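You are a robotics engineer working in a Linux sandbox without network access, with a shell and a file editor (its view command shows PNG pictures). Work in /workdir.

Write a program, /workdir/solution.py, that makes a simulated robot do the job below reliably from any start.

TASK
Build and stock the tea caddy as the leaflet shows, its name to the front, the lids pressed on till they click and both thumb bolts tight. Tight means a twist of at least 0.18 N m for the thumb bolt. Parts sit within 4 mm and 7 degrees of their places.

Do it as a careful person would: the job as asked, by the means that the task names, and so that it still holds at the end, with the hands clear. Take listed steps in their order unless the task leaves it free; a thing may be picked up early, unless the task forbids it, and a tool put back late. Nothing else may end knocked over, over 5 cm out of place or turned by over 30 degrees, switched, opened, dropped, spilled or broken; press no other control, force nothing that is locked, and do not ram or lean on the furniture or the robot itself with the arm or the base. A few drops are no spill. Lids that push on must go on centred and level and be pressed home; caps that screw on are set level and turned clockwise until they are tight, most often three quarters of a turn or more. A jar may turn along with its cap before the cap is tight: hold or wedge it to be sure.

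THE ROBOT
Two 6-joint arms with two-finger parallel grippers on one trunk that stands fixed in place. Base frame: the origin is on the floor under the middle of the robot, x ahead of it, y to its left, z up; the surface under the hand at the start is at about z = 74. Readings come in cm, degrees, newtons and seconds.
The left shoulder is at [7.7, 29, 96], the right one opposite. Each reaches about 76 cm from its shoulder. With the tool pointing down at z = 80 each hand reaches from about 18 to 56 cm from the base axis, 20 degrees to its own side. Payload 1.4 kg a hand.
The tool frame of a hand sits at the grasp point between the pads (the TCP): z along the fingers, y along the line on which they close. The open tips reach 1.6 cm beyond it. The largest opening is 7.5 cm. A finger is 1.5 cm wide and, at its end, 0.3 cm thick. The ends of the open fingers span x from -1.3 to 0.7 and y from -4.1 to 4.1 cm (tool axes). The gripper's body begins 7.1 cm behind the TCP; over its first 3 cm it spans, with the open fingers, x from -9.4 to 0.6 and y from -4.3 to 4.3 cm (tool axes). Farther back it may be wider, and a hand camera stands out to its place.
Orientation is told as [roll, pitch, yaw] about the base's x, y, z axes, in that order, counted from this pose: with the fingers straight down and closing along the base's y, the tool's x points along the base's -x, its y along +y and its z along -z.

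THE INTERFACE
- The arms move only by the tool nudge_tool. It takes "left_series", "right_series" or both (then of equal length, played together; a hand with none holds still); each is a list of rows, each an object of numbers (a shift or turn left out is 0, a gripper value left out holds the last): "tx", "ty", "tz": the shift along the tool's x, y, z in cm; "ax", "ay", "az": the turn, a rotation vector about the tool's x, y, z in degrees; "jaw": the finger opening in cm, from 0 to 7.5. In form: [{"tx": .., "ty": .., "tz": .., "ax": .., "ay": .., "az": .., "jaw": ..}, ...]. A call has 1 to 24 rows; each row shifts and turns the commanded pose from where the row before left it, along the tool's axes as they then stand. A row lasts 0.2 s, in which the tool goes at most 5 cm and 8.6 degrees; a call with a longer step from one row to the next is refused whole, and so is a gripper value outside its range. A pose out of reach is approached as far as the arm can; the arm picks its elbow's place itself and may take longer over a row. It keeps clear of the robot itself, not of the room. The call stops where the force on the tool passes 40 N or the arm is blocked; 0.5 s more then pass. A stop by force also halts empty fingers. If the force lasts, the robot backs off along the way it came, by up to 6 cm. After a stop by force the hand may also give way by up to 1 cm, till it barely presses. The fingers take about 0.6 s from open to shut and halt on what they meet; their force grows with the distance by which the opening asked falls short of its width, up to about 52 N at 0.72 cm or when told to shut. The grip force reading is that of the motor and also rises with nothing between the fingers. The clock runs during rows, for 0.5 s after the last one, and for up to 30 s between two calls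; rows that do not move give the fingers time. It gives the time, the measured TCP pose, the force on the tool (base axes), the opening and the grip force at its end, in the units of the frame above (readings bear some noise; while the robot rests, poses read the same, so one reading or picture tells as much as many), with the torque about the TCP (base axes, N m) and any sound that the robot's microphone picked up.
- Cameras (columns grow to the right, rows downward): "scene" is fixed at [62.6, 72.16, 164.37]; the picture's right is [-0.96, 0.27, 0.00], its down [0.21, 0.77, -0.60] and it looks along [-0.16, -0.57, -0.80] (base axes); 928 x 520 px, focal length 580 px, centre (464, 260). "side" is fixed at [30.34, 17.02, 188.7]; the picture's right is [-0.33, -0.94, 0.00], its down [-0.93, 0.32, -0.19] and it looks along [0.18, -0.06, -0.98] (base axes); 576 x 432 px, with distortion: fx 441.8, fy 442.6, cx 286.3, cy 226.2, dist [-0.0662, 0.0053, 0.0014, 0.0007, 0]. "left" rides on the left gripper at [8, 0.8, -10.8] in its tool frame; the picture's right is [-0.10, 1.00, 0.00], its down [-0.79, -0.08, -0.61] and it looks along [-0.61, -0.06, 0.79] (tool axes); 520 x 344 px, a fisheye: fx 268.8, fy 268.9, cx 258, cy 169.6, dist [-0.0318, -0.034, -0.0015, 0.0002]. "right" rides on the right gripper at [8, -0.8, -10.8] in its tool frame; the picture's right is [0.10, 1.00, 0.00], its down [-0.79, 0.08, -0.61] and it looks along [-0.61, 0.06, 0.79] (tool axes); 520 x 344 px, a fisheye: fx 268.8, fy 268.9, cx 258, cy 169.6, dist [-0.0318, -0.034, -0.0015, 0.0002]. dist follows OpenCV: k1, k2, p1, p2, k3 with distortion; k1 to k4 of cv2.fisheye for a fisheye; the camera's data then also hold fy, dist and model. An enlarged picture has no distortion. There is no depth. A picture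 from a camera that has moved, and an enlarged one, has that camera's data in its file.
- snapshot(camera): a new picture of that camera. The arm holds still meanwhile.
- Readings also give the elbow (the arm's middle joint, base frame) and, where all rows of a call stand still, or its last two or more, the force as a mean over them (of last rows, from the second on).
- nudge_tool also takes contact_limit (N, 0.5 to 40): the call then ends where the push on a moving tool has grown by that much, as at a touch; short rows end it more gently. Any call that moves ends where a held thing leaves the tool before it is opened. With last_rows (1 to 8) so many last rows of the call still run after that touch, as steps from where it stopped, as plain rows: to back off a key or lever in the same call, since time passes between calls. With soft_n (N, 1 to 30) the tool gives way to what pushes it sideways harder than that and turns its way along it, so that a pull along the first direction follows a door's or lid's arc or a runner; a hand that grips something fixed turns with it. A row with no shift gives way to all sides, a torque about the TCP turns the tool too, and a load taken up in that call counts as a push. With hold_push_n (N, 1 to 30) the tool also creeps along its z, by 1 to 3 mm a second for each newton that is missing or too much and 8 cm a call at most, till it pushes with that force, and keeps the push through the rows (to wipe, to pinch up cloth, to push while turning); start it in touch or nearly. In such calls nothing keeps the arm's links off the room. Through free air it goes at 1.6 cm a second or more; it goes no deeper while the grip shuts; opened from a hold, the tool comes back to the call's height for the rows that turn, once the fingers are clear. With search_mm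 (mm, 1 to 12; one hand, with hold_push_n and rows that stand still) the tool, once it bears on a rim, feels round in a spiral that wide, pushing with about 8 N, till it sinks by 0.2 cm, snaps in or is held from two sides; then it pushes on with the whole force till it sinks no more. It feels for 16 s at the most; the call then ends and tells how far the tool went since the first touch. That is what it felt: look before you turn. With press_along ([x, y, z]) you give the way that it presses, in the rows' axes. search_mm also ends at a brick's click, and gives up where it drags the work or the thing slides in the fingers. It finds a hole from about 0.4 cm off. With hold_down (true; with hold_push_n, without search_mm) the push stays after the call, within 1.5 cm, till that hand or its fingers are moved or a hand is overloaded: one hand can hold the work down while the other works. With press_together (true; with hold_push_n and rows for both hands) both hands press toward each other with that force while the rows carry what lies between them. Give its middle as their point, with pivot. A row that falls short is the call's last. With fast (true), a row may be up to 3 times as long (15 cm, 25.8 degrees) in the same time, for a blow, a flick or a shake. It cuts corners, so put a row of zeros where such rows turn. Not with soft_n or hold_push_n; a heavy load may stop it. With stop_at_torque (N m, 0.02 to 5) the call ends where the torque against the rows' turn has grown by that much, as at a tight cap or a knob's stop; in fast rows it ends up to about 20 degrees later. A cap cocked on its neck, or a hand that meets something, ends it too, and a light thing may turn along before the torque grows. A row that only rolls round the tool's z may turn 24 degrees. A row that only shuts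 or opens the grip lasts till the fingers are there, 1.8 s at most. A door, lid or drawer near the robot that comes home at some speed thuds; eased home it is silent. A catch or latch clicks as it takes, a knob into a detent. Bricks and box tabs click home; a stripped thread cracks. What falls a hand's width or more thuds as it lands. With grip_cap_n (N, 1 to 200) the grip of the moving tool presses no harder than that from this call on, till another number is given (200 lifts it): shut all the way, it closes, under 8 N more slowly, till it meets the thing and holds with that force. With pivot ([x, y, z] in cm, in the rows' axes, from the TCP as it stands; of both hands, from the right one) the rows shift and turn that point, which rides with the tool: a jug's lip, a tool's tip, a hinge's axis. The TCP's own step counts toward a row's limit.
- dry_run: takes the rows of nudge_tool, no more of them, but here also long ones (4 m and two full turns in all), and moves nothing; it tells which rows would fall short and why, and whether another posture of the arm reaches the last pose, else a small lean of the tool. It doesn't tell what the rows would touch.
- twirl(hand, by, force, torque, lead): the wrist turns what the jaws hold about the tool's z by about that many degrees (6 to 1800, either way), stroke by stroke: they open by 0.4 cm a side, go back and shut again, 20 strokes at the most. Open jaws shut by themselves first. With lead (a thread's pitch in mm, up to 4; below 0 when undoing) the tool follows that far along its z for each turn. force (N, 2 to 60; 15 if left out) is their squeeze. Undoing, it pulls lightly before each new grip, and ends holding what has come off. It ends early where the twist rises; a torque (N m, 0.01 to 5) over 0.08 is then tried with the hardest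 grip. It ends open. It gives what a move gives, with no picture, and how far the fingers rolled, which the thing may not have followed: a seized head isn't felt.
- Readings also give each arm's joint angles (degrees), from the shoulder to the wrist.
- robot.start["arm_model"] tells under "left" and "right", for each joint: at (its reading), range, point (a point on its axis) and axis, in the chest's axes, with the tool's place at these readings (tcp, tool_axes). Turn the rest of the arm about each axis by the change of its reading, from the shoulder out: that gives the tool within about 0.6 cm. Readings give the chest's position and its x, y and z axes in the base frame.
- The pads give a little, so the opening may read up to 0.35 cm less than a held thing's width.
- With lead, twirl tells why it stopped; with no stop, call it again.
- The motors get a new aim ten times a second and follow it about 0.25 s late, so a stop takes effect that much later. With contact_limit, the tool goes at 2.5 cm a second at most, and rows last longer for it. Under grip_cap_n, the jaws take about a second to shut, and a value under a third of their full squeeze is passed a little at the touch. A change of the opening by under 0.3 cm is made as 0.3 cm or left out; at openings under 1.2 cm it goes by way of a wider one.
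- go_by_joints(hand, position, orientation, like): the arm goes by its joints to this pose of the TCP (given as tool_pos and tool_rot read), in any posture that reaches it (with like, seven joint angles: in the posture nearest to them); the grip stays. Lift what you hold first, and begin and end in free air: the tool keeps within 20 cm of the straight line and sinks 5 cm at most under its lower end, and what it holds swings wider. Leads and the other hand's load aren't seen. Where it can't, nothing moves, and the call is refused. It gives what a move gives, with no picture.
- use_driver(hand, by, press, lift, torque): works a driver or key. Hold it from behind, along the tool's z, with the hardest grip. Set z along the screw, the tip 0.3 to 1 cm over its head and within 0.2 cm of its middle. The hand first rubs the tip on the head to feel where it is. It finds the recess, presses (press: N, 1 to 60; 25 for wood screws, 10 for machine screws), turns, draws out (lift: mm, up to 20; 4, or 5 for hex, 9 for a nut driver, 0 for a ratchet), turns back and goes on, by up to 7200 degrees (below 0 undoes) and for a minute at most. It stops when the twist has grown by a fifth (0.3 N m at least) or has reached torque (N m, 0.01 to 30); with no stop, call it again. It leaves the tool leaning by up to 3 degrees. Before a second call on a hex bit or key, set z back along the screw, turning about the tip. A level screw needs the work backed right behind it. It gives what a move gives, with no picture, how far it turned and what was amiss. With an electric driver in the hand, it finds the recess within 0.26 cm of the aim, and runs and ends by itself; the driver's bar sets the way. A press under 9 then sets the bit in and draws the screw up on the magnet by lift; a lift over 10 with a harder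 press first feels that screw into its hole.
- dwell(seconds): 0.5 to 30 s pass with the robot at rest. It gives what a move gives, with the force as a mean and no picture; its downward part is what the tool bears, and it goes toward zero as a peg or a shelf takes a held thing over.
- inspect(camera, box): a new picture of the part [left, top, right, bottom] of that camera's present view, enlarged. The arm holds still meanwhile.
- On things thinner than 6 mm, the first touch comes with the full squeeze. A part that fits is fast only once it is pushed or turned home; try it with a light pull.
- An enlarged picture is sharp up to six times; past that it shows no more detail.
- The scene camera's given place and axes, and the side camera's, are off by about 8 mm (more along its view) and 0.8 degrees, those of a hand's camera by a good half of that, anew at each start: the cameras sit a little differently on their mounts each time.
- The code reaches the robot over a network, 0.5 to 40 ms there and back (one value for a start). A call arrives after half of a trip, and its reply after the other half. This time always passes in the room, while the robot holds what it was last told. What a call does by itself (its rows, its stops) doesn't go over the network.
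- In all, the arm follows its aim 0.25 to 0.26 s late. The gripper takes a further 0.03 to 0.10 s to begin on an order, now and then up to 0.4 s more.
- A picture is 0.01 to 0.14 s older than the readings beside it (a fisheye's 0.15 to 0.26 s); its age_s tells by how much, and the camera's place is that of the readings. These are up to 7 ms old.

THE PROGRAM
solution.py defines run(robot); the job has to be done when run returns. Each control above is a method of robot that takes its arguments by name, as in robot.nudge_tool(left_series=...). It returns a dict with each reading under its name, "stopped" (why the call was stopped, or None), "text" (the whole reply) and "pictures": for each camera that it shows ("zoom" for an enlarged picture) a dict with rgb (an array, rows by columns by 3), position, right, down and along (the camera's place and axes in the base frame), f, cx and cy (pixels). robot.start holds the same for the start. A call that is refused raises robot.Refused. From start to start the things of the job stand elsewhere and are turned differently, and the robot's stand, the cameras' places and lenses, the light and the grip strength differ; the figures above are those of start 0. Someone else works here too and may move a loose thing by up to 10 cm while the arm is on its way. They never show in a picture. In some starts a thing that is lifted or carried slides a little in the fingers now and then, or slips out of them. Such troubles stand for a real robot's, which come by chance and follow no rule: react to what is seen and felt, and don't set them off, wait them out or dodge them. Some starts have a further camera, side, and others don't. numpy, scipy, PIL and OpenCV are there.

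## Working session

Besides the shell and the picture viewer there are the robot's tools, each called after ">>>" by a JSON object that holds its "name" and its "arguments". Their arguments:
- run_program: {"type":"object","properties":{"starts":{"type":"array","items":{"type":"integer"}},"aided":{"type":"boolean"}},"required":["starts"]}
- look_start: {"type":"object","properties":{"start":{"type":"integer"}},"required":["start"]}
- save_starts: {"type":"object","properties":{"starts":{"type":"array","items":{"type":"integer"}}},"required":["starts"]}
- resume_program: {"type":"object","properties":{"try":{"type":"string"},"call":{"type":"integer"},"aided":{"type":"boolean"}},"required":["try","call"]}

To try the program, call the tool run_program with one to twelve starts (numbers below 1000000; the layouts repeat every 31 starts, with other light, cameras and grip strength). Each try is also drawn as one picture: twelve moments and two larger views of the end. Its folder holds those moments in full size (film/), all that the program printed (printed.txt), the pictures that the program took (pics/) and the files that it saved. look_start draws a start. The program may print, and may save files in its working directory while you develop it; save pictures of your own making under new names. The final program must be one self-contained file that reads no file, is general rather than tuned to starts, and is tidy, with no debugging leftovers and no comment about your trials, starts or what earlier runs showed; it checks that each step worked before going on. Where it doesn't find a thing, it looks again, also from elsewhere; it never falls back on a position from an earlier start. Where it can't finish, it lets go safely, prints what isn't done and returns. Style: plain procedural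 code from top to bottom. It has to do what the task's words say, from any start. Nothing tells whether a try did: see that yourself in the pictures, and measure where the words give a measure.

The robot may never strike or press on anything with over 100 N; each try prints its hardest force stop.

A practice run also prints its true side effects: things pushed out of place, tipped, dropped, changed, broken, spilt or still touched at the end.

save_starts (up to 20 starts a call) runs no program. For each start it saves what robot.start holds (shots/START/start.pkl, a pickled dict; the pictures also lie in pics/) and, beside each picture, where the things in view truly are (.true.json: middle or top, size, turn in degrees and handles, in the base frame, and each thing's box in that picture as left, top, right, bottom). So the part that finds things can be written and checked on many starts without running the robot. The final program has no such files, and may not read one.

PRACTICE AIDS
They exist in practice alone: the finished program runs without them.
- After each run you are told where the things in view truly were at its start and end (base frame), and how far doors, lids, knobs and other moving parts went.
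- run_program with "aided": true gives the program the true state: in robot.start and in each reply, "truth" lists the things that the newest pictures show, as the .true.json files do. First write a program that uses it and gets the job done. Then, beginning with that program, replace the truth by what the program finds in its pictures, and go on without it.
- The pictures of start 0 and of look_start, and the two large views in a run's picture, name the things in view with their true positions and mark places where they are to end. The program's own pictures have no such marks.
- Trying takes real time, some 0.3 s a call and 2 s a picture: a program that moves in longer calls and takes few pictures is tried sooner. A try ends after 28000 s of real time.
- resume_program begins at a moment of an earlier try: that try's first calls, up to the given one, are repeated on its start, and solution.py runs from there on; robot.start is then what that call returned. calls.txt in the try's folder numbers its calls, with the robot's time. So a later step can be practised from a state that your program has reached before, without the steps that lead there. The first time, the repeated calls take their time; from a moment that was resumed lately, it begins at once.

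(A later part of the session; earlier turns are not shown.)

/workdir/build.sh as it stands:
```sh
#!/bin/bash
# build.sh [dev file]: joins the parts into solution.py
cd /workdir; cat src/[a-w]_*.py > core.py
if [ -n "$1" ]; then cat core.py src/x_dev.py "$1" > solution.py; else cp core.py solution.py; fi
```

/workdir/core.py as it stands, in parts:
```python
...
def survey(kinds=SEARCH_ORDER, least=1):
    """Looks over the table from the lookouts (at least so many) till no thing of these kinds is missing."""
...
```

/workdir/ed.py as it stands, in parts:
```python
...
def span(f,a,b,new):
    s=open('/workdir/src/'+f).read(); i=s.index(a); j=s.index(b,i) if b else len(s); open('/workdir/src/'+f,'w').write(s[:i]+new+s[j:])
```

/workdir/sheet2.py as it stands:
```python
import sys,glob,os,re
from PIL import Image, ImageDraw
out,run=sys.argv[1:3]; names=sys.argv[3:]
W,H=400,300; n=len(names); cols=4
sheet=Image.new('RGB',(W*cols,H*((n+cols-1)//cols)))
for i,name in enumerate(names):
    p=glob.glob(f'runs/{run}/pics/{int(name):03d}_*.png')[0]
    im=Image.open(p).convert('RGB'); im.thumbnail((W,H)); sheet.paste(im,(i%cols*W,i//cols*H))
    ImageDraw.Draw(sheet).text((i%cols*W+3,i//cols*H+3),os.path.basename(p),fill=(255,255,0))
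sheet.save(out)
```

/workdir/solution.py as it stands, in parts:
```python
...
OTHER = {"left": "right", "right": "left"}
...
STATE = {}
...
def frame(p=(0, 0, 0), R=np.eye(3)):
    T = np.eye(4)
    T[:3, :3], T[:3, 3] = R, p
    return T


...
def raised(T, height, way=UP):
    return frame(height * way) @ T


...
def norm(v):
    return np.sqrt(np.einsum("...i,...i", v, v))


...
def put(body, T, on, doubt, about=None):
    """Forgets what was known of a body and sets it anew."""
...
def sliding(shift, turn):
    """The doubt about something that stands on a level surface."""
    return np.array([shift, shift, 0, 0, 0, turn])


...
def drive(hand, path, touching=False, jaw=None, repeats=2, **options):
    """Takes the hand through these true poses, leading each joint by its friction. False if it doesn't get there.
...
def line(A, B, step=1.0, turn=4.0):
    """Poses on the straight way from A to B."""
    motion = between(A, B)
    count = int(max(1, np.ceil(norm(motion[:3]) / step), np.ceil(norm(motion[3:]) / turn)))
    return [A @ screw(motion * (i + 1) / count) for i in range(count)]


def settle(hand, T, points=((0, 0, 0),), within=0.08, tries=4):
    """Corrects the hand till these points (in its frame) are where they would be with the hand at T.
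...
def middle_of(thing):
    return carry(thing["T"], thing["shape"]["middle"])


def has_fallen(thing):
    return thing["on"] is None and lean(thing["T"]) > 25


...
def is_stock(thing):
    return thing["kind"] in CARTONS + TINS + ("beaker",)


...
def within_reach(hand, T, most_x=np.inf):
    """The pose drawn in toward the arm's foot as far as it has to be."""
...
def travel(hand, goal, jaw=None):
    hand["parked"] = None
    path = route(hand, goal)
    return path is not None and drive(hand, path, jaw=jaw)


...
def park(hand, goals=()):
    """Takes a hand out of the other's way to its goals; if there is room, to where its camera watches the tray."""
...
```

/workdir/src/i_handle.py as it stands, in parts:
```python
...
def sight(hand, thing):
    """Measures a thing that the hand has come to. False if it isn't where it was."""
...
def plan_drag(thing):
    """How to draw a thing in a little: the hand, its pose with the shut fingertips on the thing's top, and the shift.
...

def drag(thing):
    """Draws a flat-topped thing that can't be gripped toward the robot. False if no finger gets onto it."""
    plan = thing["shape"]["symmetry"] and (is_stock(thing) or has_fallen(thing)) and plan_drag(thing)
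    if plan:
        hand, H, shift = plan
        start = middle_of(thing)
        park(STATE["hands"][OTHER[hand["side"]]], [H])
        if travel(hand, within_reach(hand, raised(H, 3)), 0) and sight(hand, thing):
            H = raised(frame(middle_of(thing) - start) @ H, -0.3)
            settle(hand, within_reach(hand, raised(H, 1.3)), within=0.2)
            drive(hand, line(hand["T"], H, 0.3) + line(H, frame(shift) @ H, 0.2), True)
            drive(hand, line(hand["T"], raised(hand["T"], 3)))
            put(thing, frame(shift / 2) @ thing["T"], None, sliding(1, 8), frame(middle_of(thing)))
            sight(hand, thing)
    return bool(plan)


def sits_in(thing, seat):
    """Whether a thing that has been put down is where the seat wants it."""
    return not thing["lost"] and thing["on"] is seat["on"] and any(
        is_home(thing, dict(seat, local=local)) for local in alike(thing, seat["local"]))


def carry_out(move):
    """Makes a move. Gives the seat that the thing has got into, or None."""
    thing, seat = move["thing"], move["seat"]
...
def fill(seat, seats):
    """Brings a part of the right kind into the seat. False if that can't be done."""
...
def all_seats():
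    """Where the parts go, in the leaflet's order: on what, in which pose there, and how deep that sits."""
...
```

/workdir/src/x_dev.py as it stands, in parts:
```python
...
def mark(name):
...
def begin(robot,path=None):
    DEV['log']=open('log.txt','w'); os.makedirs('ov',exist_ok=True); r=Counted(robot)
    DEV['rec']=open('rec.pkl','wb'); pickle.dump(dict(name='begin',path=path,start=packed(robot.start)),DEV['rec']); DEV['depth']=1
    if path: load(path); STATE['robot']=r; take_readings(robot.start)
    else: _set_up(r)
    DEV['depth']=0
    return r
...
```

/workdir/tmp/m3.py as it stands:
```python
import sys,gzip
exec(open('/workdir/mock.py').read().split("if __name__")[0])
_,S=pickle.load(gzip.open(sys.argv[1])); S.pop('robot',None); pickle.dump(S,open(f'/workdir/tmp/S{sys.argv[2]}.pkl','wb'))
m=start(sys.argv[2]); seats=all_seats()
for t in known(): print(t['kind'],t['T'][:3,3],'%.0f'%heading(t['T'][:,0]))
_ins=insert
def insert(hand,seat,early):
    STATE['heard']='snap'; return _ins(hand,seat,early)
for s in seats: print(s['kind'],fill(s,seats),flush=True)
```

```bash
cd /workdir && cat > tmp/p.py <<'E'
from ed import *
span('i_handle.py','def drag(thing):','def sits_in(','''def drag(thing):
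    """Draws a flat-topped thing that can't be gripped toward the robot. False if no finger gets onto it.

    If the thing stays behind, the stroke is made again with the fingertips aimed deeper.
    """
    plan = thing["shape"]["symmetry"] and (is_stock(thing) or has_fallen(thing)) and plan_drag(thing)
    if not plan:
        return False
    (hand, H, shift), start = plan, middle_of(thing)
    park(STATE["hands"][OTHER[hand["side"]]], [H])
    for depth in (0.4, 1.0, 1.5):
        if not (travel(hand, within_reach(hand, raised(H, 3)), 0) and sight(hand, thing)):
            break
        down = raised(frame(middle_of(thing) - start) @ H, -depth)
        settle(hand, within_reach(hand, raised(down, depth + 1)), within=0.2)
        drive(hand, line(hand["T"], down, 0.3) + line(down, frame(shift) @ down, 0.2), True)
        drive(hand, line(hand["T"], raised(hand["T"], 3)))
        put(thing, frame(shift / 2) @ thing["T"], None, sliding(1, 8), frame(middle_of(thing)))
        sight(hand, thing)
        if thing["lost"] or norm(middle_of(thing) - start) > 1.5:
            break
    return True


''')
E
cat ed.py; PYTHONPATH=. python3 tmp/p.py; grep -n "def sits_in" -B4 -A2 src/i_handle.py; grep MARK runs/050_start25/log.txt; cat > e10.py <<'E'
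def run(robot):
    begin(robot,'/workdir/runs/050_start25/state_1.pkl'); seats=all_seats()
    _c=choose_move; n=[0]
    def cm(*a):
        n[0]+=1
        if n[0]>7: raise SystemExit
        return _c(*a)
    globals()['choose_move']=cm
    try: print(fill(seats[4],seats))
    except SystemExit: print('enough')
E
./build.sh e10.py; python3 -m py_compile solution.py
```

```text
def sub(f,a,b,n=1):
    s=open('/workdir/src/'+f).read(); assert s.count(a)>=1,(f,a); open('/workdir/src/'+f,'w').write(s.replace(a,b) if n==0 else s.replace(a,b,n))
def span(f,a,b,new):
    s=open('/workdir/src/'+f).read(); i=s.index(a); j=s.index(b,i) if b else len(s); open('/workdir/src/'+f,'w').write(s[:i]+new+s[j:])
436-            break
437-    return True
438-
439-
440:def sits_in(thing, seat):
441-    """Whether a thing that has been put down is where the seat wants it."""
442-    return not thing["lost"] and thing["on"] is seat["on"] and any(
16/41 MARK survey real 50
22/47 MARK name real 59
54/98 MARK 1 real 136
320/713 MARK 4 real 967
```

>>> {"name": "resume_program", "arguments": {"try": "050_start25", "call": 54, "aided": true}}

```text
start 25: the program ran to its end; ended at 212 s after 76 calls; force stops 0; side effects: none; picture: runs/051_start25/film.png
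truly, at the start (base frame, cm): tea caddy middle [51.5, -1.0, 76.0], turned -92.0 degrees; long divider middle [39.0, -7.2, 75.8], turned -91.0 degrees; short divider middle [56.8, -22.3, 75.8], turned -90.0 degrees; short divider middle [56.8, -26.5, 75.8], turned -90.0 degrees; short divider middle [56.8, -30.7, 75.8], turned -90.0 degrees; sugar carton middle [77.6, -37.0, 76.3], turned -63.0 degrees; coffee carton middle [57.2, -50.0, 76.3], turned 19.0 degrees; creamer carton middle [35.9, -44.5, 76.3], turned -38.0 degrees; cocoa carton middle [67.1, -15.4, 76.3], turned -161.0 degrees; black tea tin middle [69.2, 23.7, 77.7], turned -144.0 degrees; green tea tin middle [52.0, 26.7, 77.7], turned 145.0 degrees; camomile tin middle [65.9, 7.3, 77.7], turned 170.0 degrees; spoon beaker middle [34.7, 33.5, 77.7], turned -112.0 degrees; handle post middle [51.0, -36.7, 79.2], turned -87.0 degrees; handle post middle [51.3, -42.3, 79.2], turned -87.0 degrees; handle bar middle [32.7, 1.0, 75.0], turned -91.0 degrees
truly, at the end (base frame, cm): tea caddy middle [51.5, -1.0, 76.0], turned -92.0 degrees; long divider middle [39.0, -7.2, 75.8], turned -91.0 degrees; short divider middle [56.8, -22.4, 75.8], turned -90.0 degrees; short divider middle [56.8, -26.6, 75.8], turned -90.0 degrees; short divider middle [51.7, 4.8, 76.6], turned -92.0 degrees; sugar carton middle [49.0, 7.7, 77.5], turned -93.0 degrees; coffee carton middle [57.2, -50.0, 76.3], turned 19.0 degrees; creamer carton middle [35.9, -44.5, 76.3], turned -38.0 degrees; cocoa carton middle [67.1, -15.4, 76.3], turned -161.0 degrees; black tea tin middle [69.2, 23.7, 77.7], turned -144.0 degrees; green tea tin middle [52.0, 26.7, 77.7], turned 145.0 degrees; camomile tin middle [65.9, 7.3, 77.7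], turned 170.0 degrees; spoon beaker middle [34.7, 33.5, 77.7], turned -112.0 degrees; handle post middle [51.0, -36.7, 79.2], turned -87.0 degrees; handle post middle [51.3, -42.3, 79.2], turned -87.0 degrees; handle bar middle [32.7, 1.0, 75.0], turned -91.0 degrees
True
```

```bash
cd /workdir && ./build.sh; cut -c1-190 $(ls -d runs/*_start25* | tail -1)/log.txt | grep -v "drive . [0-9]*  True" | grep -v register | tail -60
```

```text
54/98 PLAN sugar 4.6 right [ 9. 55.  0.] [-1.14  0.37  4.19] direct 3s
57/110 look#1 sugar 0.62 x2 ri0.62/40 d [ 0.06 -0.22  0.    0.    0.    0.06] at [ 35.42  27.06   0.    -0.    -0.   119.21] 
60/118   drive r 21 T True dq [  0.1  -10.41  24.87 -14.83   0.16   0.16] eq [ 0.08 -0.09 -0.62 -0.78  0.08 -0.01] e [0.53 0.03 0.78] F [ 4. -0. -1.] o 0.0
62/120 look#2 sugar 0.37 x2 ri0.37/40 d [-1.18 -0.45  0.    0.    0.   -2.8 ] at [ 36.35  24.56   0.    -0.    -0.   116.32] 
65/120 look#3 sugar 0.70  ri0.63/35 le0.77/39 d [ 0.73 -0.55  0.    0.    0.   -1.08] at [ 35.37  26.47   0.    -0.    -0.   118.25] 
68/128 look#4 sugar 0.59 x2 ri0.59/41 d [-0.09 -0.19  0.    0.    0.   -0.49] at [ 35.58  26.48   0.    -0.    -0.   117.77] 
70/135   drive r 22 T True dq [  0.19  -8.71  22.44 -14.06   0.33   0.35] eq [ 0.1  -0.56 -0.44 -1.29  0.26 -0.15] e [ 0.7  -0.02  1.39] F [ 4. -1. -0.] o 0.0
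72/136 look#5 sugar 0.34 x2 ri0.34/41 d [-1.57 -0.24  0.    0.    0.   -4.07] at [ 36.48  23.52   0.    -0.    -0.   113.61] 
75/136 look#6 sugar 0.70  ri0.57/35 le0.76/40 sc0.73/82 d [ 0.88 -0.51  0.    0.    0.   -0.53] at [ 35.44  25.94   0.    -0.    -0.   117.33] 
78/145 look#7 sugar 0.74  ri0.74/43 d [-0.09 -0.2   0.    0.    0.   -0.63] at [ 35.61  25.95   0.    -0.    -0.   116.78] 
81/152   drive r 24 T True dq [  0.14  -6.45  19.31 -13.24   0.12   0.28] eq [ 0.15 -0.69 -0.21 -2.61  0.37 -0.22] e [0.95 0.01 1.82] F [ 4. -0.  1.] o 0.0
83/154 look#8 sugar 0.36 x2 ri0.36/39 d [-0.84 -0.39  0.    0.    0.   -0.91] at [ 36.33  23.73   0.    -0.    -0.   115.76] 
86/154 look#9 sugar 0.67  ri0.60/35 le0.71/40 sc0.69/85 d [ 1.04 -0.47  0.    0.    0.    0.12] at [ 35.52  25.55   0.    -0.    -0.   116.87] 
86/154 PLAN sugar 4.2 right [ 7. 55.  0.] [-0.   -0.    4.19] direct 3s
89/167 look#10 sugar 0.65  ri0.65/34 d [-0.    0.07  0.    0.    0.   -0.31] at [ 35.46  25.52   0.    -0.    -0.   116.57] 
91/169 look#11 sugar 0.55 x2 ri0.55/41 d [ 0.08 -0.01  0.    0.    0.   -0.08] at [ 35.44  25.59   0.    -0.    -0.   116.49] 
98/177 look#12 sugar 0.96 x2 ri0.96/32 d [ 1.72  0.01  0.3  -0.09 -5.05 -0.11] at [35.23 26.94  1.34  0.02 -4.17 98.12] true [35.08 26.94  0.8 ] yaw 6 tilt 1
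103/187 look#13 sugar 0.50 x2 ri0.68/36 le0.53/96 sc0.42/122 d [-0.31 -0.01 -0.03  0.22  3.1  -0.06] at [-8.5  -3.33  6.25 -0.41  2.55 90.54] true [-8.49 -3.2   6.  ] yaw -1 tilt 5
104/187 look#14 tray 0.77  ri0.77/222 d [-0.01 -0.07  0.   -0.   -0.    0.22] at [ 0.  0.  0.  0.  0. -0.] 
112/195 look#15 sugar 0.62 x2 ri0.56/36 le0.58/94 sc0.66/118 d [-0.13 -0.04 -0.03 -0.11  1.71 -0.58] at [-8.72 -3.02  4.37  0.21  1.62 89.33] true [-8.71 -2.81  4.2 ] yaw -2 tilt 2
120/201 look#16 sugar 0.67  ri0.65/30 sc0.72/118 le0.63/94 d [-0.04 -0.03 -0.01 -0.13  0.49 -0.28] at [-8.6  -2.97  4.21 -0.39  0.68 89.62] true [-8.61 -2.8   4.  ] yaw -1 tilt 1
125/205 look#17 sugar 0.68  ri0.62/30 sc0.72/118 le0.64/95 d [ 0.   -0.01 -0.   -0.07  0.05 -0.14] at [-8.7  -2.85  4.28  0.03  0.02 89.78] true [-8.71 -2.81  4.1 ] yaw -1 tilt 0
126/208   drive r 4 T True dq [ 0.03  1.31  0.71 -2.16 -0.1  -0.21] eq [-0.07 -0.44  0.02  0.24  0.07 -0.2 ] e [ 0.06 -0.06  0.36] F [ 1. -0.  0.] o 4.98
127/209   drive r 4 T True dq [ 0.08  2.13  0.28 -2.21 -0.07  0.23] eq [-0.1  -0.04 -0.17  0.73  0.1   0.27] e [-0.01 -0.17  0.01] F [ 0. -0.  0.] o 4.98
130/212 look#18 sugar 0.73  ri0.73/35 d [ 0.01 -0.06  0.01  0.22 -0.45  0.12] at [-8.64 -2.89  1.21  0.22 -0.45 90.12] true [-8.61 -2.8   1.2 ] yaw -1 tilt 0
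130/212 MARK 4 real 308
```

```bash
cd /workdir && ./build.sh && cmp core.py solution.py && python3 -m py_compile solution.py && awk 'length>120' solution.py; cp solution.py tmp/solution_052.py
```

```text
(no output)
```

>>> {"name": "run_program", "arguments": {"starts": [28,29,30,57], "aided": false}}

```text
start 28: the program ran to its end; ended at 246 s after 89 calls; force stops 0; side effects: none; picture: runs/052_start28/film.png
truly, at the start (base frame, cm): tea caddy middle [50.4, 15.3, 76.0], turned -90.0 degrees; long divider middle [38.4, 16.9, 75.8], turned -93.0 degrees; short divider middle [55.1, -8.6, 75.8], turned -84.0 degrees; short divider middle [55.5, -12.8, 75.8], turned -84.0 degrees; short divider middle [55.9, -17.0, 75.8], turned -84.0 degrees; sugar carton middle [67.8, 0.1, 76.3], turned -147.0 degrees; coffee carton middle [41.6, -22.6, 76.3], turned -150.0 degrees; creamer carton middle [38.6, -11.6, 76.3], turned -176.0 degrees; cocoa carton middle [34.1, -3.6, 76.3], turned 1.0 degrees; black tea tin middle [62.9, 22.4, 77.7], turned -100.0 degrees; green tea tin middle [58.7, 60.8, 77.7], turned 114.0 degrees; camomile tin middle [50.4, 42.0, 77.7], turned 119.0 degrees; spoon beaker middle [60.9, 46.7, 77.7], turned 157.0 degrees; handle post middle [53.9, -26.4, 79.2], turned -101.0 degrees; handle post middle [52.8, -31.9, 79.2], turned -101.0 degrees; handle bar middle [28.7, 20.7, 75.0], turned -90.0 degrees
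truly, at the end (base frame, cm): tea caddy middle [50.4, 15.3, 76.0], turned -90.0 degrees; long divider middle [50.3, 15.3, 76.6], turned -90.0 degrees; short divider middle [55.1, -8.6, 75.8], turned -84.0 degrees; short divider middle [55.5, -12.8, 75.8], turned -84.0 degrees; short divider middle [50.4, 9.6, 76.6], turned -90.0 degrees; sugar carton middle [67.8, 0.1, 76.3], turned -147.0 degrees; coffee carton middle [41.6, -22.6, 76.3], turned -150.0 degrees; creamer carton middle [38.6, -11.6, 76.3], turned -176.0 degrees; cocoa carton middle [34.1, -3.6, 76.3], turned 1.0 degrees; black tea tin middle [62.9, 22.4, 77.7], turned -100.0 degrees; green tea tin middle [58.7, 60.8, 77.7], turned 114.0 degrees; camomile tin middle [50.4, 42.0, 77.7], turned 119.0 degrees; spoon beaker middle [60.9, 46.7, 77.7], turned 157.0 degrees; handle post middle [53.9, -26.4, 79.2], turned -101.0 degrees; handle post middle [52.8, -31.9, 79.2], turned -101.0 degrees; handle bar middle [28.7, 20.7, 75.0], turned -90.0 degrees
Long divider in place after 104 s.
Not done: short divider in place, short divider in place, short divider in place, sugar in place, coffee in place, creamer in place, cocoa in place, black tea in place, green tea in place, camomile in place, beaker in place, lid in place, lid in place, lid in place, post in place, post in place, bar in place, bolt in place, bolt in place, bolt tight, bolt tight.

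start 29: the program ran to its end; ended at 1470 s after 979 calls; force stops 0; side effects: none; picture: runs/052_start29/film.png
truly, at the start (base frame, cm): tea caddy middle [41.6, 15.3, 76.0], turned -90.0 degrees; long divider middle [29.9, 9.5, 75.8], turned -90.0 degrees; short divider middle [47.3, -6.0, 75.8], turned -92.0 degrees; short divider middle [47.2, -10.2, 75.8], turned -92.0 degrees; short divider middle [47.0, -14.4, 75.8], turned -92.0 degrees; sugar carton middle [21.8, -26.1, 76.3], turned -49.0 degrees; coffee carton middle [26.9, -9.3, 76.3], turned -7.0 degrees; creamer carton middle [31.5, -19.3, 76.3], turned -65.0 degrees; cocoa carton middle [33.9, -32.6, 76.3], turned -33.0 degrees; black tea tin middle [45.0, 50.0, 77.7], turned 147.0 degrees; green tea tin middle [26.8, 55.1, 77.7], turned -157.0 degrees; camomile tin middle [54.0, 27.5, 77.7], turned -87.0 degrees; spoon beaker middle [62.0, 47.2, 77.7], turned 20.0 degrees; handle post middle [46.0, -21.9, 79.2], turned -85.0 degrees; handle post middle [46.5, -27.5, 79.2], turned -85.0 degrees; handle bar middle [23.0, 16.3, 75.0], turned -93.0 degrees
truly, at the end (base frame, cm): tea caddy middle [41.5, 15.4, 76.0], turned -90.0 degrees; long divider middle [41.5, 15.4, 76.6], turned -89.0 degrees; short divider middle [41.5, 21.2, 76.6], turned -90.0 degrees; short divider middle [41.5, 15.4, 76.6], turned -89.0 degrees; short divider middle [41.5, 9.6, 76.6], turned -90.0 degrees; sugar carton middle [38.6, 24.0, 77.5], turned 91.0 degrees; coffee carton middle [38.6, 18.3, 77.5], turned 0.0 degrees; creamer carton middle [38.7, 12.5, 77.5], turned -89.0 degrees; cocoa carton middle [38.7, 6.7, 77.5], turned 90.0 degrees; black tea tin middle [44.2, 24.2,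 78.9], turned 119.0 degrees; green tea tin middle [44.3, 18.4, 78.9], turned 84.0 degrees; camomile tin middle [44.5, 12.7, 78.9], turned -146.0 degrees; spoon beaker middle [44.5, 6.8, 78.9], turned -54.0 degrees; handle post middle [41.4, 29.5, 81.6], turned 0.0 degrees; handle post middle [41.6, 1.1, 81.6], turned -90.0 degrees; handle bar middle [41.5, 15.3, 86.8], turned -90.0 degrees
Long divider in place after 92 s.
Short divider in place after 143 s.
Short divider in place after 193 s.
Short divider in place after 245 s.
Sugar in place after 381 s.
Coffee in place after 419 s.
Creamer in place after 453 s.
Cocoa in place after 511 s.
Black tea in place after 550 s.
Green tea in place after 591 s.
Camomile in place after 628 s.
Beaker in place after 665 s.
Lid in place after 700 s.
Lid in place after 747 s.
Lid in place after 790 s.
Post in place after 868 s.
Post in place after 937 s.
Bar in place after 983 s.
Bolt in place after 1037 s.
Bolt in place after 1082 s.
Bolt tight: 0.36 N m.
Bolt tight: 0.44 N m.
The tea caddy is built and stocked.

start 30: the program ran to its end; ended at 1537 s after 1090 calls; force stops 0; side effects: none; picture: runs/052_start30/film.png
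truly, at the start (base frame, cm): tea caddy middle [51.6, 16.4, 76.0], turned -91.0 degrees; long divider middle [34.0, 19.6, 75.8], turned -94.0 degrees; short divider middle [55.8, -6.7, 75.8], turned -105.0 degrees; short divider middle [54.7, -10.8, 75.8], turned -105.0 degrees; short divider middle [53.6, -14.8, 75.8], turned -105.0 degrees; sugar carton middle [34.5, -9.3, 76.3], turned -59.0 degrees; coffee carton middle [30.6, -20.3, 76.3], turned 176.0 degrees; creamer carton middle [70.8, -24.8, 76.3], turned 46.0 degrees; cocoa carton middle [38.5, -30.1, 76.3], turned -7.0 degrees; black tea tin middle [56.2, 47.8, 77.7], turned -14.0 degrees; green tea tin middle [47.2, 41.3, 77.7], turned 39.0 degrees; camomile tin middle [39.5, 53.2, 77.7], turned -46.0 degrees; spoon beaker middle [61.5, 39.2, 77.7], turned -126.0 degrees; handle post middle [48.0, -22.6, 79.2], turned -91.0 degrees; handle post middle [47.9, -28.2, 79.2], turned -91.0 degrees; handle bar middle [26.4, 17.8, 75.0], turned -91.0 degrees
truly, at the end (base frame, cm): tea caddy middle [51.5, 16.4, 76.0], turned -91.0 degrees; long divider middle [51.5, 16.4, 76.6], turned -91.0 degrees; short divider middle [51.7, 22.2, 76.6], turned -91.0 degrees; short divider middle [51.5, 16.4, 76.6], turned -91.0 degrees; short divider middle [51.4, 10.5, 76.6], turned -91.0 degrees; sugar carton middle [48.8, 25.1, 77.5], turned -2.0 degrees; coffee carton middle [48.6, 19.4, 77.5], turned 179.0 degrees; creamer carton middle [48.5, 13.6, 77.5], turned 89.0 degrees; cocoa carton middle [48.3, 7.7, 77.5], turned -2.0 degrees; black tea tin middle [54.7, 25.1, 78.9], turned -30.0 degrees; green tea tin middle [54.3, 19.2, 78.9], turned -37.0 degrees; camomile tin middle [54.2, 13.3, 78.9], turned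 -138.0 degrees; spoon beaker middle [54.3, 7.7, 78.9], turned 173.0 degrees; handle post middle [51.9, 30.6, 81.6], turned -2.0 degrees; handle post middle [51.2, 2.2, 81.6], turned -91.0 degrees; handle bar middle [51.5, 16.4, 86.8], turned -91.0 degrees
Long divider in place after 107 s.
Short divider in place after 149 s.
Short divider in place after 197 s.
Short divider in place after 247 s.
Sugar in place after 359 s.
Coffee in place after 403 s.
Creamer in place after 455 s.
Cocoa in place after 521 s.
Black tea in place after 570 s.
Green tea in place after 650 s.
Camomile in place after 725 s.
Beaker in place after 764 s.
Lid in place after 806 s.
Lid in place after 853 s.
Lid in place after 902 s.
Post in place after 974 s.
Post in place after 1020 s.
Bar in place after 1061 s.
Bolt in place after 1107 s.
Bolt in place after 1147 s.
Bolt tight: 0.45 N m.
Bolt tight: 0.51 N m.
The tea caddy is built and stocked.

start 57: the program ran to its end; ended at 1686 s after 1135 calls; force stops 0; side effects: none; picture: runs/052_start57/film.png
truly, at the start (base frame, cm): tea caddy middle [46.5, -2.0, 76.0], turned -87.0 degrees; long divider middle [34.7, 0.5, 75.8], turned -95.0 degrees; short divider middle [49.7, -24.2, 75.8], turned -92.0 degrees; short divider middle [49.5, -28.4, 75.8], turned -92.0 degrees; short divider middle [49.4, -32.6, 75.8], turned -92.0 degrees; sugar carton middle [61.4, -10.3, 76.3], turned 157.0 degrees; coffee carton middle [31.1, -31.5, 76.3], turned -39.0 degrees; creamer carton middle [64.0, -41.7, 76.3], turned -152.0 degrees; cocoa carton middle [35.6, -42.8, 76.3], turned 80.0 degrees; black tea tin middle [61.4, 2.6, 77.7], turned 82.0 degrees; green tea tin middle [70.3, 18.3, 77.7], turned 65.0 degrees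; camomile tin middle [53.4, 36.5, 77.7], turned -101.0 degrees; spoon beaker middle [62.8, 37.7, 77.7], turned -115.0 degrees; handle post middle [49.3, -41.0, 79.2], turned -87.0 degrees; handle post middle [49.6, -46.6, 79.2], turned -87.0 degrees; handle bar middle [27.6, -0.2, 75.0], turned -90.0 degrees
truly, at the end (base frame, cm): tea caddy middle [46.3, -1.9, 76.0], turned -87.0 degrees; short divider middle [46.6, -7.7, 76.6], turned -87.0 degrees; short divider middle [46.3, -2.0, 76.6], turned -87.0 degrees; short divider middle [46.0, 3.9, 76.6], turned -87.0 degrees; sugar carton middle [42.9, 6.6, 77.5], turned -178.0 degrees; coffee carton middle [43.3, 0.8, 77.5], turned 93.0 degrees; creamer carton middle [43.6, -4.9, 77.5], turned 3.0 degrees; cocoa carton middle [43.8, -10.7, 77.5], turned -177.0 degrees; black tea tin middle [48.7, 6.9, 78.9], turned 87.0 degrees; green tea tin middle [49.2, 1.1, 78.9], turned 14.0 degrees; camomile tin middle [49.4, -4.7, 78.9], turned -166.0 degrees; spoon beaker middle [33.9, 28.2, 76.5], turned 33.0 degrees; handle post middle [47.1, -16.1, 81.6], turned -87.0 degrees; handle post middle [45.5, 12.2, 81.6], turned -87.0 degrees; handle bar middle [46.3, -1.9, 86.8], turned -87.0 degrees; tin lid middle [49.2, 1.1, 83.2], turned -12.0 degrees
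Long divider in place after 92 s.
Short divider in place after 144 s.
Short divider in place after 185 s.
Short divider in place after 222 s.
Sugar in place after 569 s.
Coffee in place after 604 s.
Creamer in place after 662 s.
Cocoa in place after 711 s.
Black tea in place after 752 s.
Green tea in place after 787 s.
Camomile in place after 822 s.
Beaker in place after 880 s.
Lid in place after 964 s.
Lid in place after 1024 s.
Lid in place after 1077 s.
Post in place after 1130 s.
Post in place after 1172 s.
Bar in place after 1214 s.
Bolt in place after 1268 s.
Bolt in place after 1306 s.
Bolt tight: 0.52 N m.
Bolt tight: 0.55 N m.
The tea caddy is built and stocked.
```

```bash
cd /workdir; awk '$2>815 && $2<890' runs/052_start57/calls.txt | awk '{printf "%s:%s:%s  ", $1,$2,substr($4,1,4)}' | fold -w 220; echo; ls runs/052_start57/pics | grep png | awk -F_ '$1>=620 && $1<=780' | sort -n | tr '\n' ' '; echo; sed -n '/^def put_in/,/^def measure_held/p' solution.py; sed -n '/^def grips/,/^def [a-z_]*(.*$/p' solution.py | head; grep -n "raise Dropped" -B12 solution.py
```

```text
579:817.5:nudg  580:819.4:nudg  581:820.3:nudg  582:822.1:nudg  583:822.1:snap  584:828.1:nudg  585:828.8:nudg  586:828.9:snap  587:831.1:nudg  588:831.1:snap  589:832.4:nudg  590:833.3:nudg  591:834.9:nudg  592:836.6:nu
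dg  593:837.9:nudg  594:838.9:nudg  595:838.9:snap  596:845.3:nudg  597:847.6:nudg  598:847.6:snap  599:847.7:insp  600:848.7:snap  601:850.1:nudg  602:851.1:nudg  603:852.0:nudg  604:853.0:nudg  605:853.9:nudg  606:853.
9:snap  607:854.0:insp  608:855.6:nudg  609:856.5:nudg  610:857.5:nudg  611:857.5:snap  612:857.5:insp  613:859.8:nudg  614:872.8:nudg  615:875.0:nudg  616:875.0:snap  617:875.1:insp  618:877.0:nudg  619:878.2:nudg  620:
879.9:nudg  621:880.0:snap  622:885.7:nudg  623:885.7:snap  624:888.0:nudg  
622_left.png 623_zoom.png 628_left.png 631_left.png 633_left.png 640_left.png 643_left.png 644_zoom.png 645_left.png 651_left.png 652_zoom.png 657_left.png 658_zoom.png 662_left.png 663_zoom.png 667_left.png 669_left.png 673_left.png 674_left.png 675_zoom.png 676_zoom.png 677_scene.png 678_right.png 679_left.png 680_side.png 682_left.png 683_zoom.png 684_zoom.png 685_left.png 686_zoom.png 687_zoom.png 688_scene.png 689_right.png 690_left.png 691_side.png 694_left.png 695_right.png 696_scene.png 697_side.png 699_right.png 701_left.png 703_left.png 708_left.png 710_left.png 711_zoom.png 712_zoom.png 713_left.png 719_left.png 720_zoom.png 721_zoom.png 733_left.png 736_left.png 739_right.png 741_right.png 746_right.png 749_right.png 750_zoom.png 751_zoom.png 752_right.png 758_right.png 759_zoom.png 760_zoom.png 774_right.png 776_left.png 778_right.png 780_right.png 
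def put_in(thing, seat):
    put(thing, seat_pose(seat), seat["on"], play(thing, 0.05, 0.4))
    thing["sunk"] = seat["sunk"]


def let_go(hand, seat):
    """Opens the fingers a little, draws them off and looks whether the thing sits in the seat."""
    thing, hand["holds"] = hand["holds"], None
    set_jaw(hand, loose_opening(hand["width"]))
    put_in(thing, seat)
    drive(hand, line(hand["T"], raised(hand["T"], grip_depth(thing) + 2)))
    return is_seated(hand, thing, seat)


def is_seated(hand, thing, seat):
    """Looks whether a thing that should be in this seat is there."""
    doubts = [play(thing, 0.07, 0.5, 0.7), play(thing, 0.6, 6, 6.0)] if seat["sunk"] else [play(thing, 0.3, 3)]
    borne = look(hand, thing, doubts, None, is_long(thing), jolted=not is_stock(thing))
    seen = borne > (0.28 if is_stock(thing) else 0.35)
    seated = has_clicked(thing) if thing["kind"] == "lid" else seen and is_home(thing, seat)
    if seated and seat["sunk"]:
        put_in(thing, seat)
    return seated or not seat["sunk"]


def measure_held(hand, slip, from_side, jolted=False):
def grips(hand, thing):
    """Whether the fingers stand as far apart as the thing is wide where they are to hold it."""
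    return max(hand["width"] - 0.5, 0.08) < hand["opening"] < hand["width"] + (0.8 if thing["kind"] == "tray" else 0.4)


def nudge(hand, rows, **options):
802-def grips(hand, thing):
803-    """Whether the fingers stand as far apart as the thing is wide where they are to hold it."""
804-    return max(hand["width"] - 0.5, 0.08) < hand["opening"] < hand["width"] + (0.8 if thing["kind"] == "tray" else 0.4)
805-
806-
807-def nudge(hand, rows, **options):
808-    """Plays rows on one hand. False if the arm was stopped or fell short."""
809-    reply = call("nudge_tool", **{hand["side"] + "_series": rows}, **options)
810-    stopped = reply["stopped"] or "out of reach" in reply["text"]
811-    if stopped or "hold_push_n" in options:
812-        hand.update(aim=hand["on"]["read"], adrift=True)
813-    if hand["holds"] and not grips(hand, hand["holds"]):
814:        raise Dropped
```

```bash
cd /workdir && cat > e10.py <<'E'
def run(robot):
    begin(robot); seats=all_seats(); survey(least=3); mark('survey')
E
./build.sh e10.py
```

```text
(no output)
```

>>> {"name": "run_program", "arguments": {"starts": [28], "aided": true}}

```text
start 28: the program ran to its end; ended at 34 s after 13 calls; force stops 0; side effects: none; picture: runs/053_start28/film.png
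truly, at the start (base frame, cm): tea caddy middle [50.4, 15.3, 76.0], turned -90.0 degrees; long divider middle [38.4, 16.9, 75.8], turned -93.0 degrees; short divider middle [55.1, -8.6, 75.8], turned -84.0 degrees; short divider middle [55.5, -12.8, 75.8], turned -84.0 degrees; short divider middle [55.9, -17.0, 75.8], turned -84.0 degrees; sugar carton middle [67.8, 0.1, 76.3], turned -147.0 degrees; coffee carton middle [41.6, -22.6, 76.3], turned -150.0 degrees; creamer carton middle [38.6, -11.6, 76.3], turned -176.0 degrees; cocoa carton middle [34.1, -3.6, 76.3], turned 1.0 degrees; black tea tin middle [62.9, 22.4, 77.7], turned -100.0 degrees; green tea tin middle [58.7, 60.8, 77.7], turned 114.0 degrees; camomile tin middle [50.4, 42.0, 77.7], turned 119.0 degrees; spoon beaker middle [60.9, 46.7, 77.7], turned 157.0 degrees; handle post middle [53.9, -26.4, 79.2], turned -101.0 degrees; handle post middle [52.8, -31.9, 79.2], turned -101.0 degrees; handle bar middle [28.7, 20.7, 75.0], turned -90.0 degrees
truly, at the end (base frame, cm): tea caddy middle [50.4, 15.3, 76.0], turned -90.0 degrees; long divider middle [38.4, 16.9, 75.8], turned -93.0 degrees; short divider middle [55.1, -8.6, 75.8], turned -84.0 degrees; short divider middle [55.5, -12.8, 75.8], turned -84.0 degrees; short divider middle [55.9, -17.0, 75.8], turned -84.0 degrees; sugar carton middle [67.8, 0.1, 76.3], turned -147.0 degrees; coffee carton middle [41.6, -22.6, 76.3], turned -150.0 degrees; creamer carton middle [38.6, -11.6, 76.3], turned -176.0 degrees; cocoa carton middle [34.1, -3.6, 76.3], turned 1.0 degrees; black tea tin middle [62.9, 22.4, 77.7], turned -100.0 degrees; green tea tin middle [58.7, 60.8, 77.7], turned 114.0 degrees; camomile tin middle [50.4, 42.0, 77.7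], turned 119.0 degrees; spoon beaker middle [60.9, 46.7, 77.7], turned 157.0 degrees; handle post middle [53.9, -26.4, 79.2], turned -101.0 degrees; handle post middle [52.8, -31.9, 79.2], turned -101.0 degrees; handle bar middle [28.7, 20.7, 75.0], turned -90.0 degrees
```

```bash
cd /workdir && ./build.sh; OMP_NUM_THREADS=1 nohup python3 tmp/m3.py $(ls -d runs/*_start28 | tail -1)/state_survey.pkl 28 > tmp/m3.txt 2>&1 & sleep 1
```

```text
(no output)
```

```bash
cd /workdir && python3 sheet2.py tmp/c57.png 052_start57 673 674 675 676 677 680 682 683 684 686 688 691 696 697 699 701 703 708 710 713; grep PLAN tmp/mock28.txt; tail -22 tmp/m3.txt
```

```text
0/0 PLAN long divider 0.9 left [-93.  10.   1.] [ 0.   -0.    2.06] direct 0s
1/4 PLAN long divider 1.6 left [-93.  10.   1.] [-3.   -0.    2.06] direct 1s
1/4 PLAN long divider 1.8 left [-93.  10.   1.] [ 3.   -0.    2.06] direct 1s
```

View /workdir/tmp/c57.png

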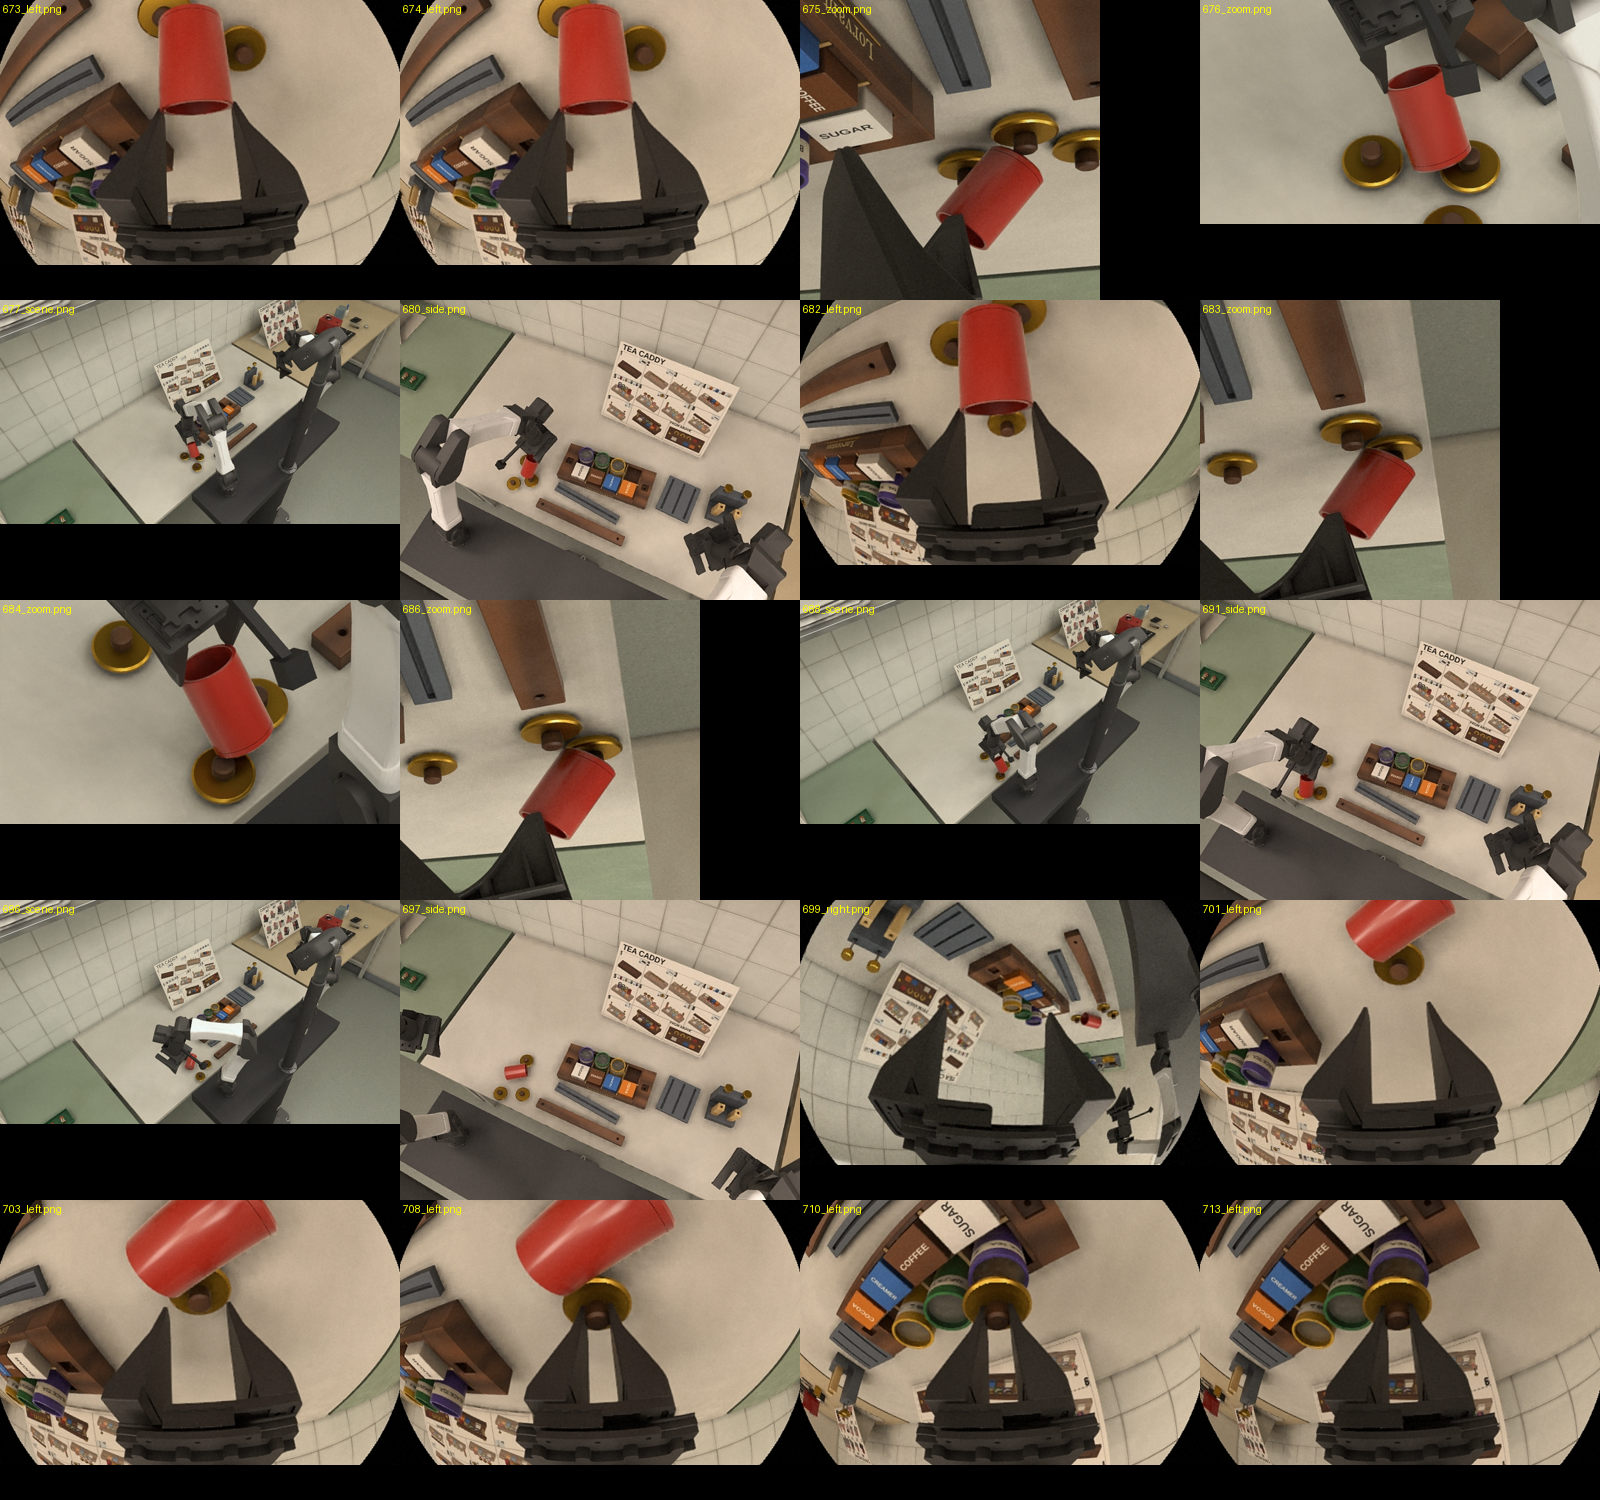

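```bash
cd /workdir && python3 sheet2.py tmp/c57.png 052_start57 633 640 645 651 657 658 662 663 667 669; grep -n "^def loose_opening" -A3 solution.py; sed -n '/^def set_jaw/,/^def [a-z_]*(.*$/p' solution.py | head -20; sed -n '/^def look(/,/^def [a-z_]*(.*$/p' solution.py | head -60; sed -n '/^def travel/,/^def [a-z_]*(.*$/p' solution.py | head -40; cat runs/052_start57/pics/667_left.json | head -c 600; grep PLAN tmp/mock28.txt; tail -22 tmp/m3.txt
```

```text
1217:def loose_opening(width):
1218-    return max(width + 0.6, 1.6)
1219-
1220-
def set_jaw(hand, opening, **options):
    send(hand, [hand["aim"]], opening, **options)


def swing(hand, A, B, step=3.5):
def look(hand, thing, doubts, about=None, from_side=False, base=None, jolted=False):
    """Measures a thing (with its base, if given) in new pictures, and gives how well it is borne out.

    Of two doubts about its pose, the wider one is believed only if the pictures then fit well and clearly better;
    more readily if the thing was jolted. A side view that does not agree is left out.
    """
    views, group = [take_view(hand["side"])], [member for member in with_riders(base or thing) if member["known"]]
    if from_side or edges(views[0], group, whole_scene())["weight"].sum() < 20:
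        views += side_views(hand, focus_on(thing))
    views = [view for view in views if register(view, group) or view is views[0]]
    own = [member is thing for member in group].index(True)
    scene, before = whole_scene(), remember()
    while True:
        needed = likely = -1
        for doubt in doubts:
            loosen(group[0], doubt, about)
            tally = measure(views, group, scene)
            borne = min(support(tally), support(tally[:, :, own]) + 0.1 if tally[1, :, own, 0].sum() > 8 else 1)
            each = [support(tally[:, k]) if tally[1, k, :, 0].sum() > 3 else 1 for k in range(len(views))]
            score = (borne + min(borne, min(each) + 0.15)) / 2
            colour = colour_fit(views[0], group, whole_scene(group))[0]
            if score > needed and colour >= likely:
                best, sides, after, likely = borne, each[1:], remember(), 0.7 * colour
                needed = max(score + 0.12, 0.58) if jolted else max(score + 0.2, 0.66)
            recall(before)
            if score > 0.64:
                break
        if min(sides, default=1) > 0.35:
            recall(after)
            return best
        views.pop(1 + int(np.argmin(sides)))


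# ---------------------------------------------------------------- picking up and putting down

def foot_points(thing):
def travel(hand, goal, jaw=None):
    hand["parked"] = None
    path = route(hand, goal)
    return path is not None and drive(hand, path, jaw=jaw)


def missing(kinds=SEARCH_ORDER):
{"position": [43.13, 0.16, 88.37], "right": [0.869, 0.4944, 0.0219], "down": [0.1189, -0.2516, 0.9605], "along": [0.4803, -0.8321, -0.2774], "f": 268.8, "cx": 258.0, "cy": 169.6, "fy": 268.9, "dist": [-0.0318, -0.034, -0.0015, 0.0002], "model": "fisheye", "age_s": 0.197}0/0 PLAN long divider 0.9 left [-93.  10.   1.] [ 0.   -0.    2.06] direct 0s
1/4 PLAN long divider 1.6 left [-93.  10.   1.] [-3.   -0.    2.06] direct 1s
1/4 PLAN long divider 1.8 left [-93.  10.   1.] [ 3.   -0.    2.06] direct 1s
1/4 PLAN long divider 2.2 left [-93.  10.   1.] [-6.   -0.    2.06] direct 2s
1/4 PLAN long divider 2.2 left [-93.  10.   1.] [ 6.   -0.    2.06] direct 2s
1/4 PLAN long divider 2.3 left [-94.  35.   2.] [ 0.   -0.    2.21] direct 2s
```

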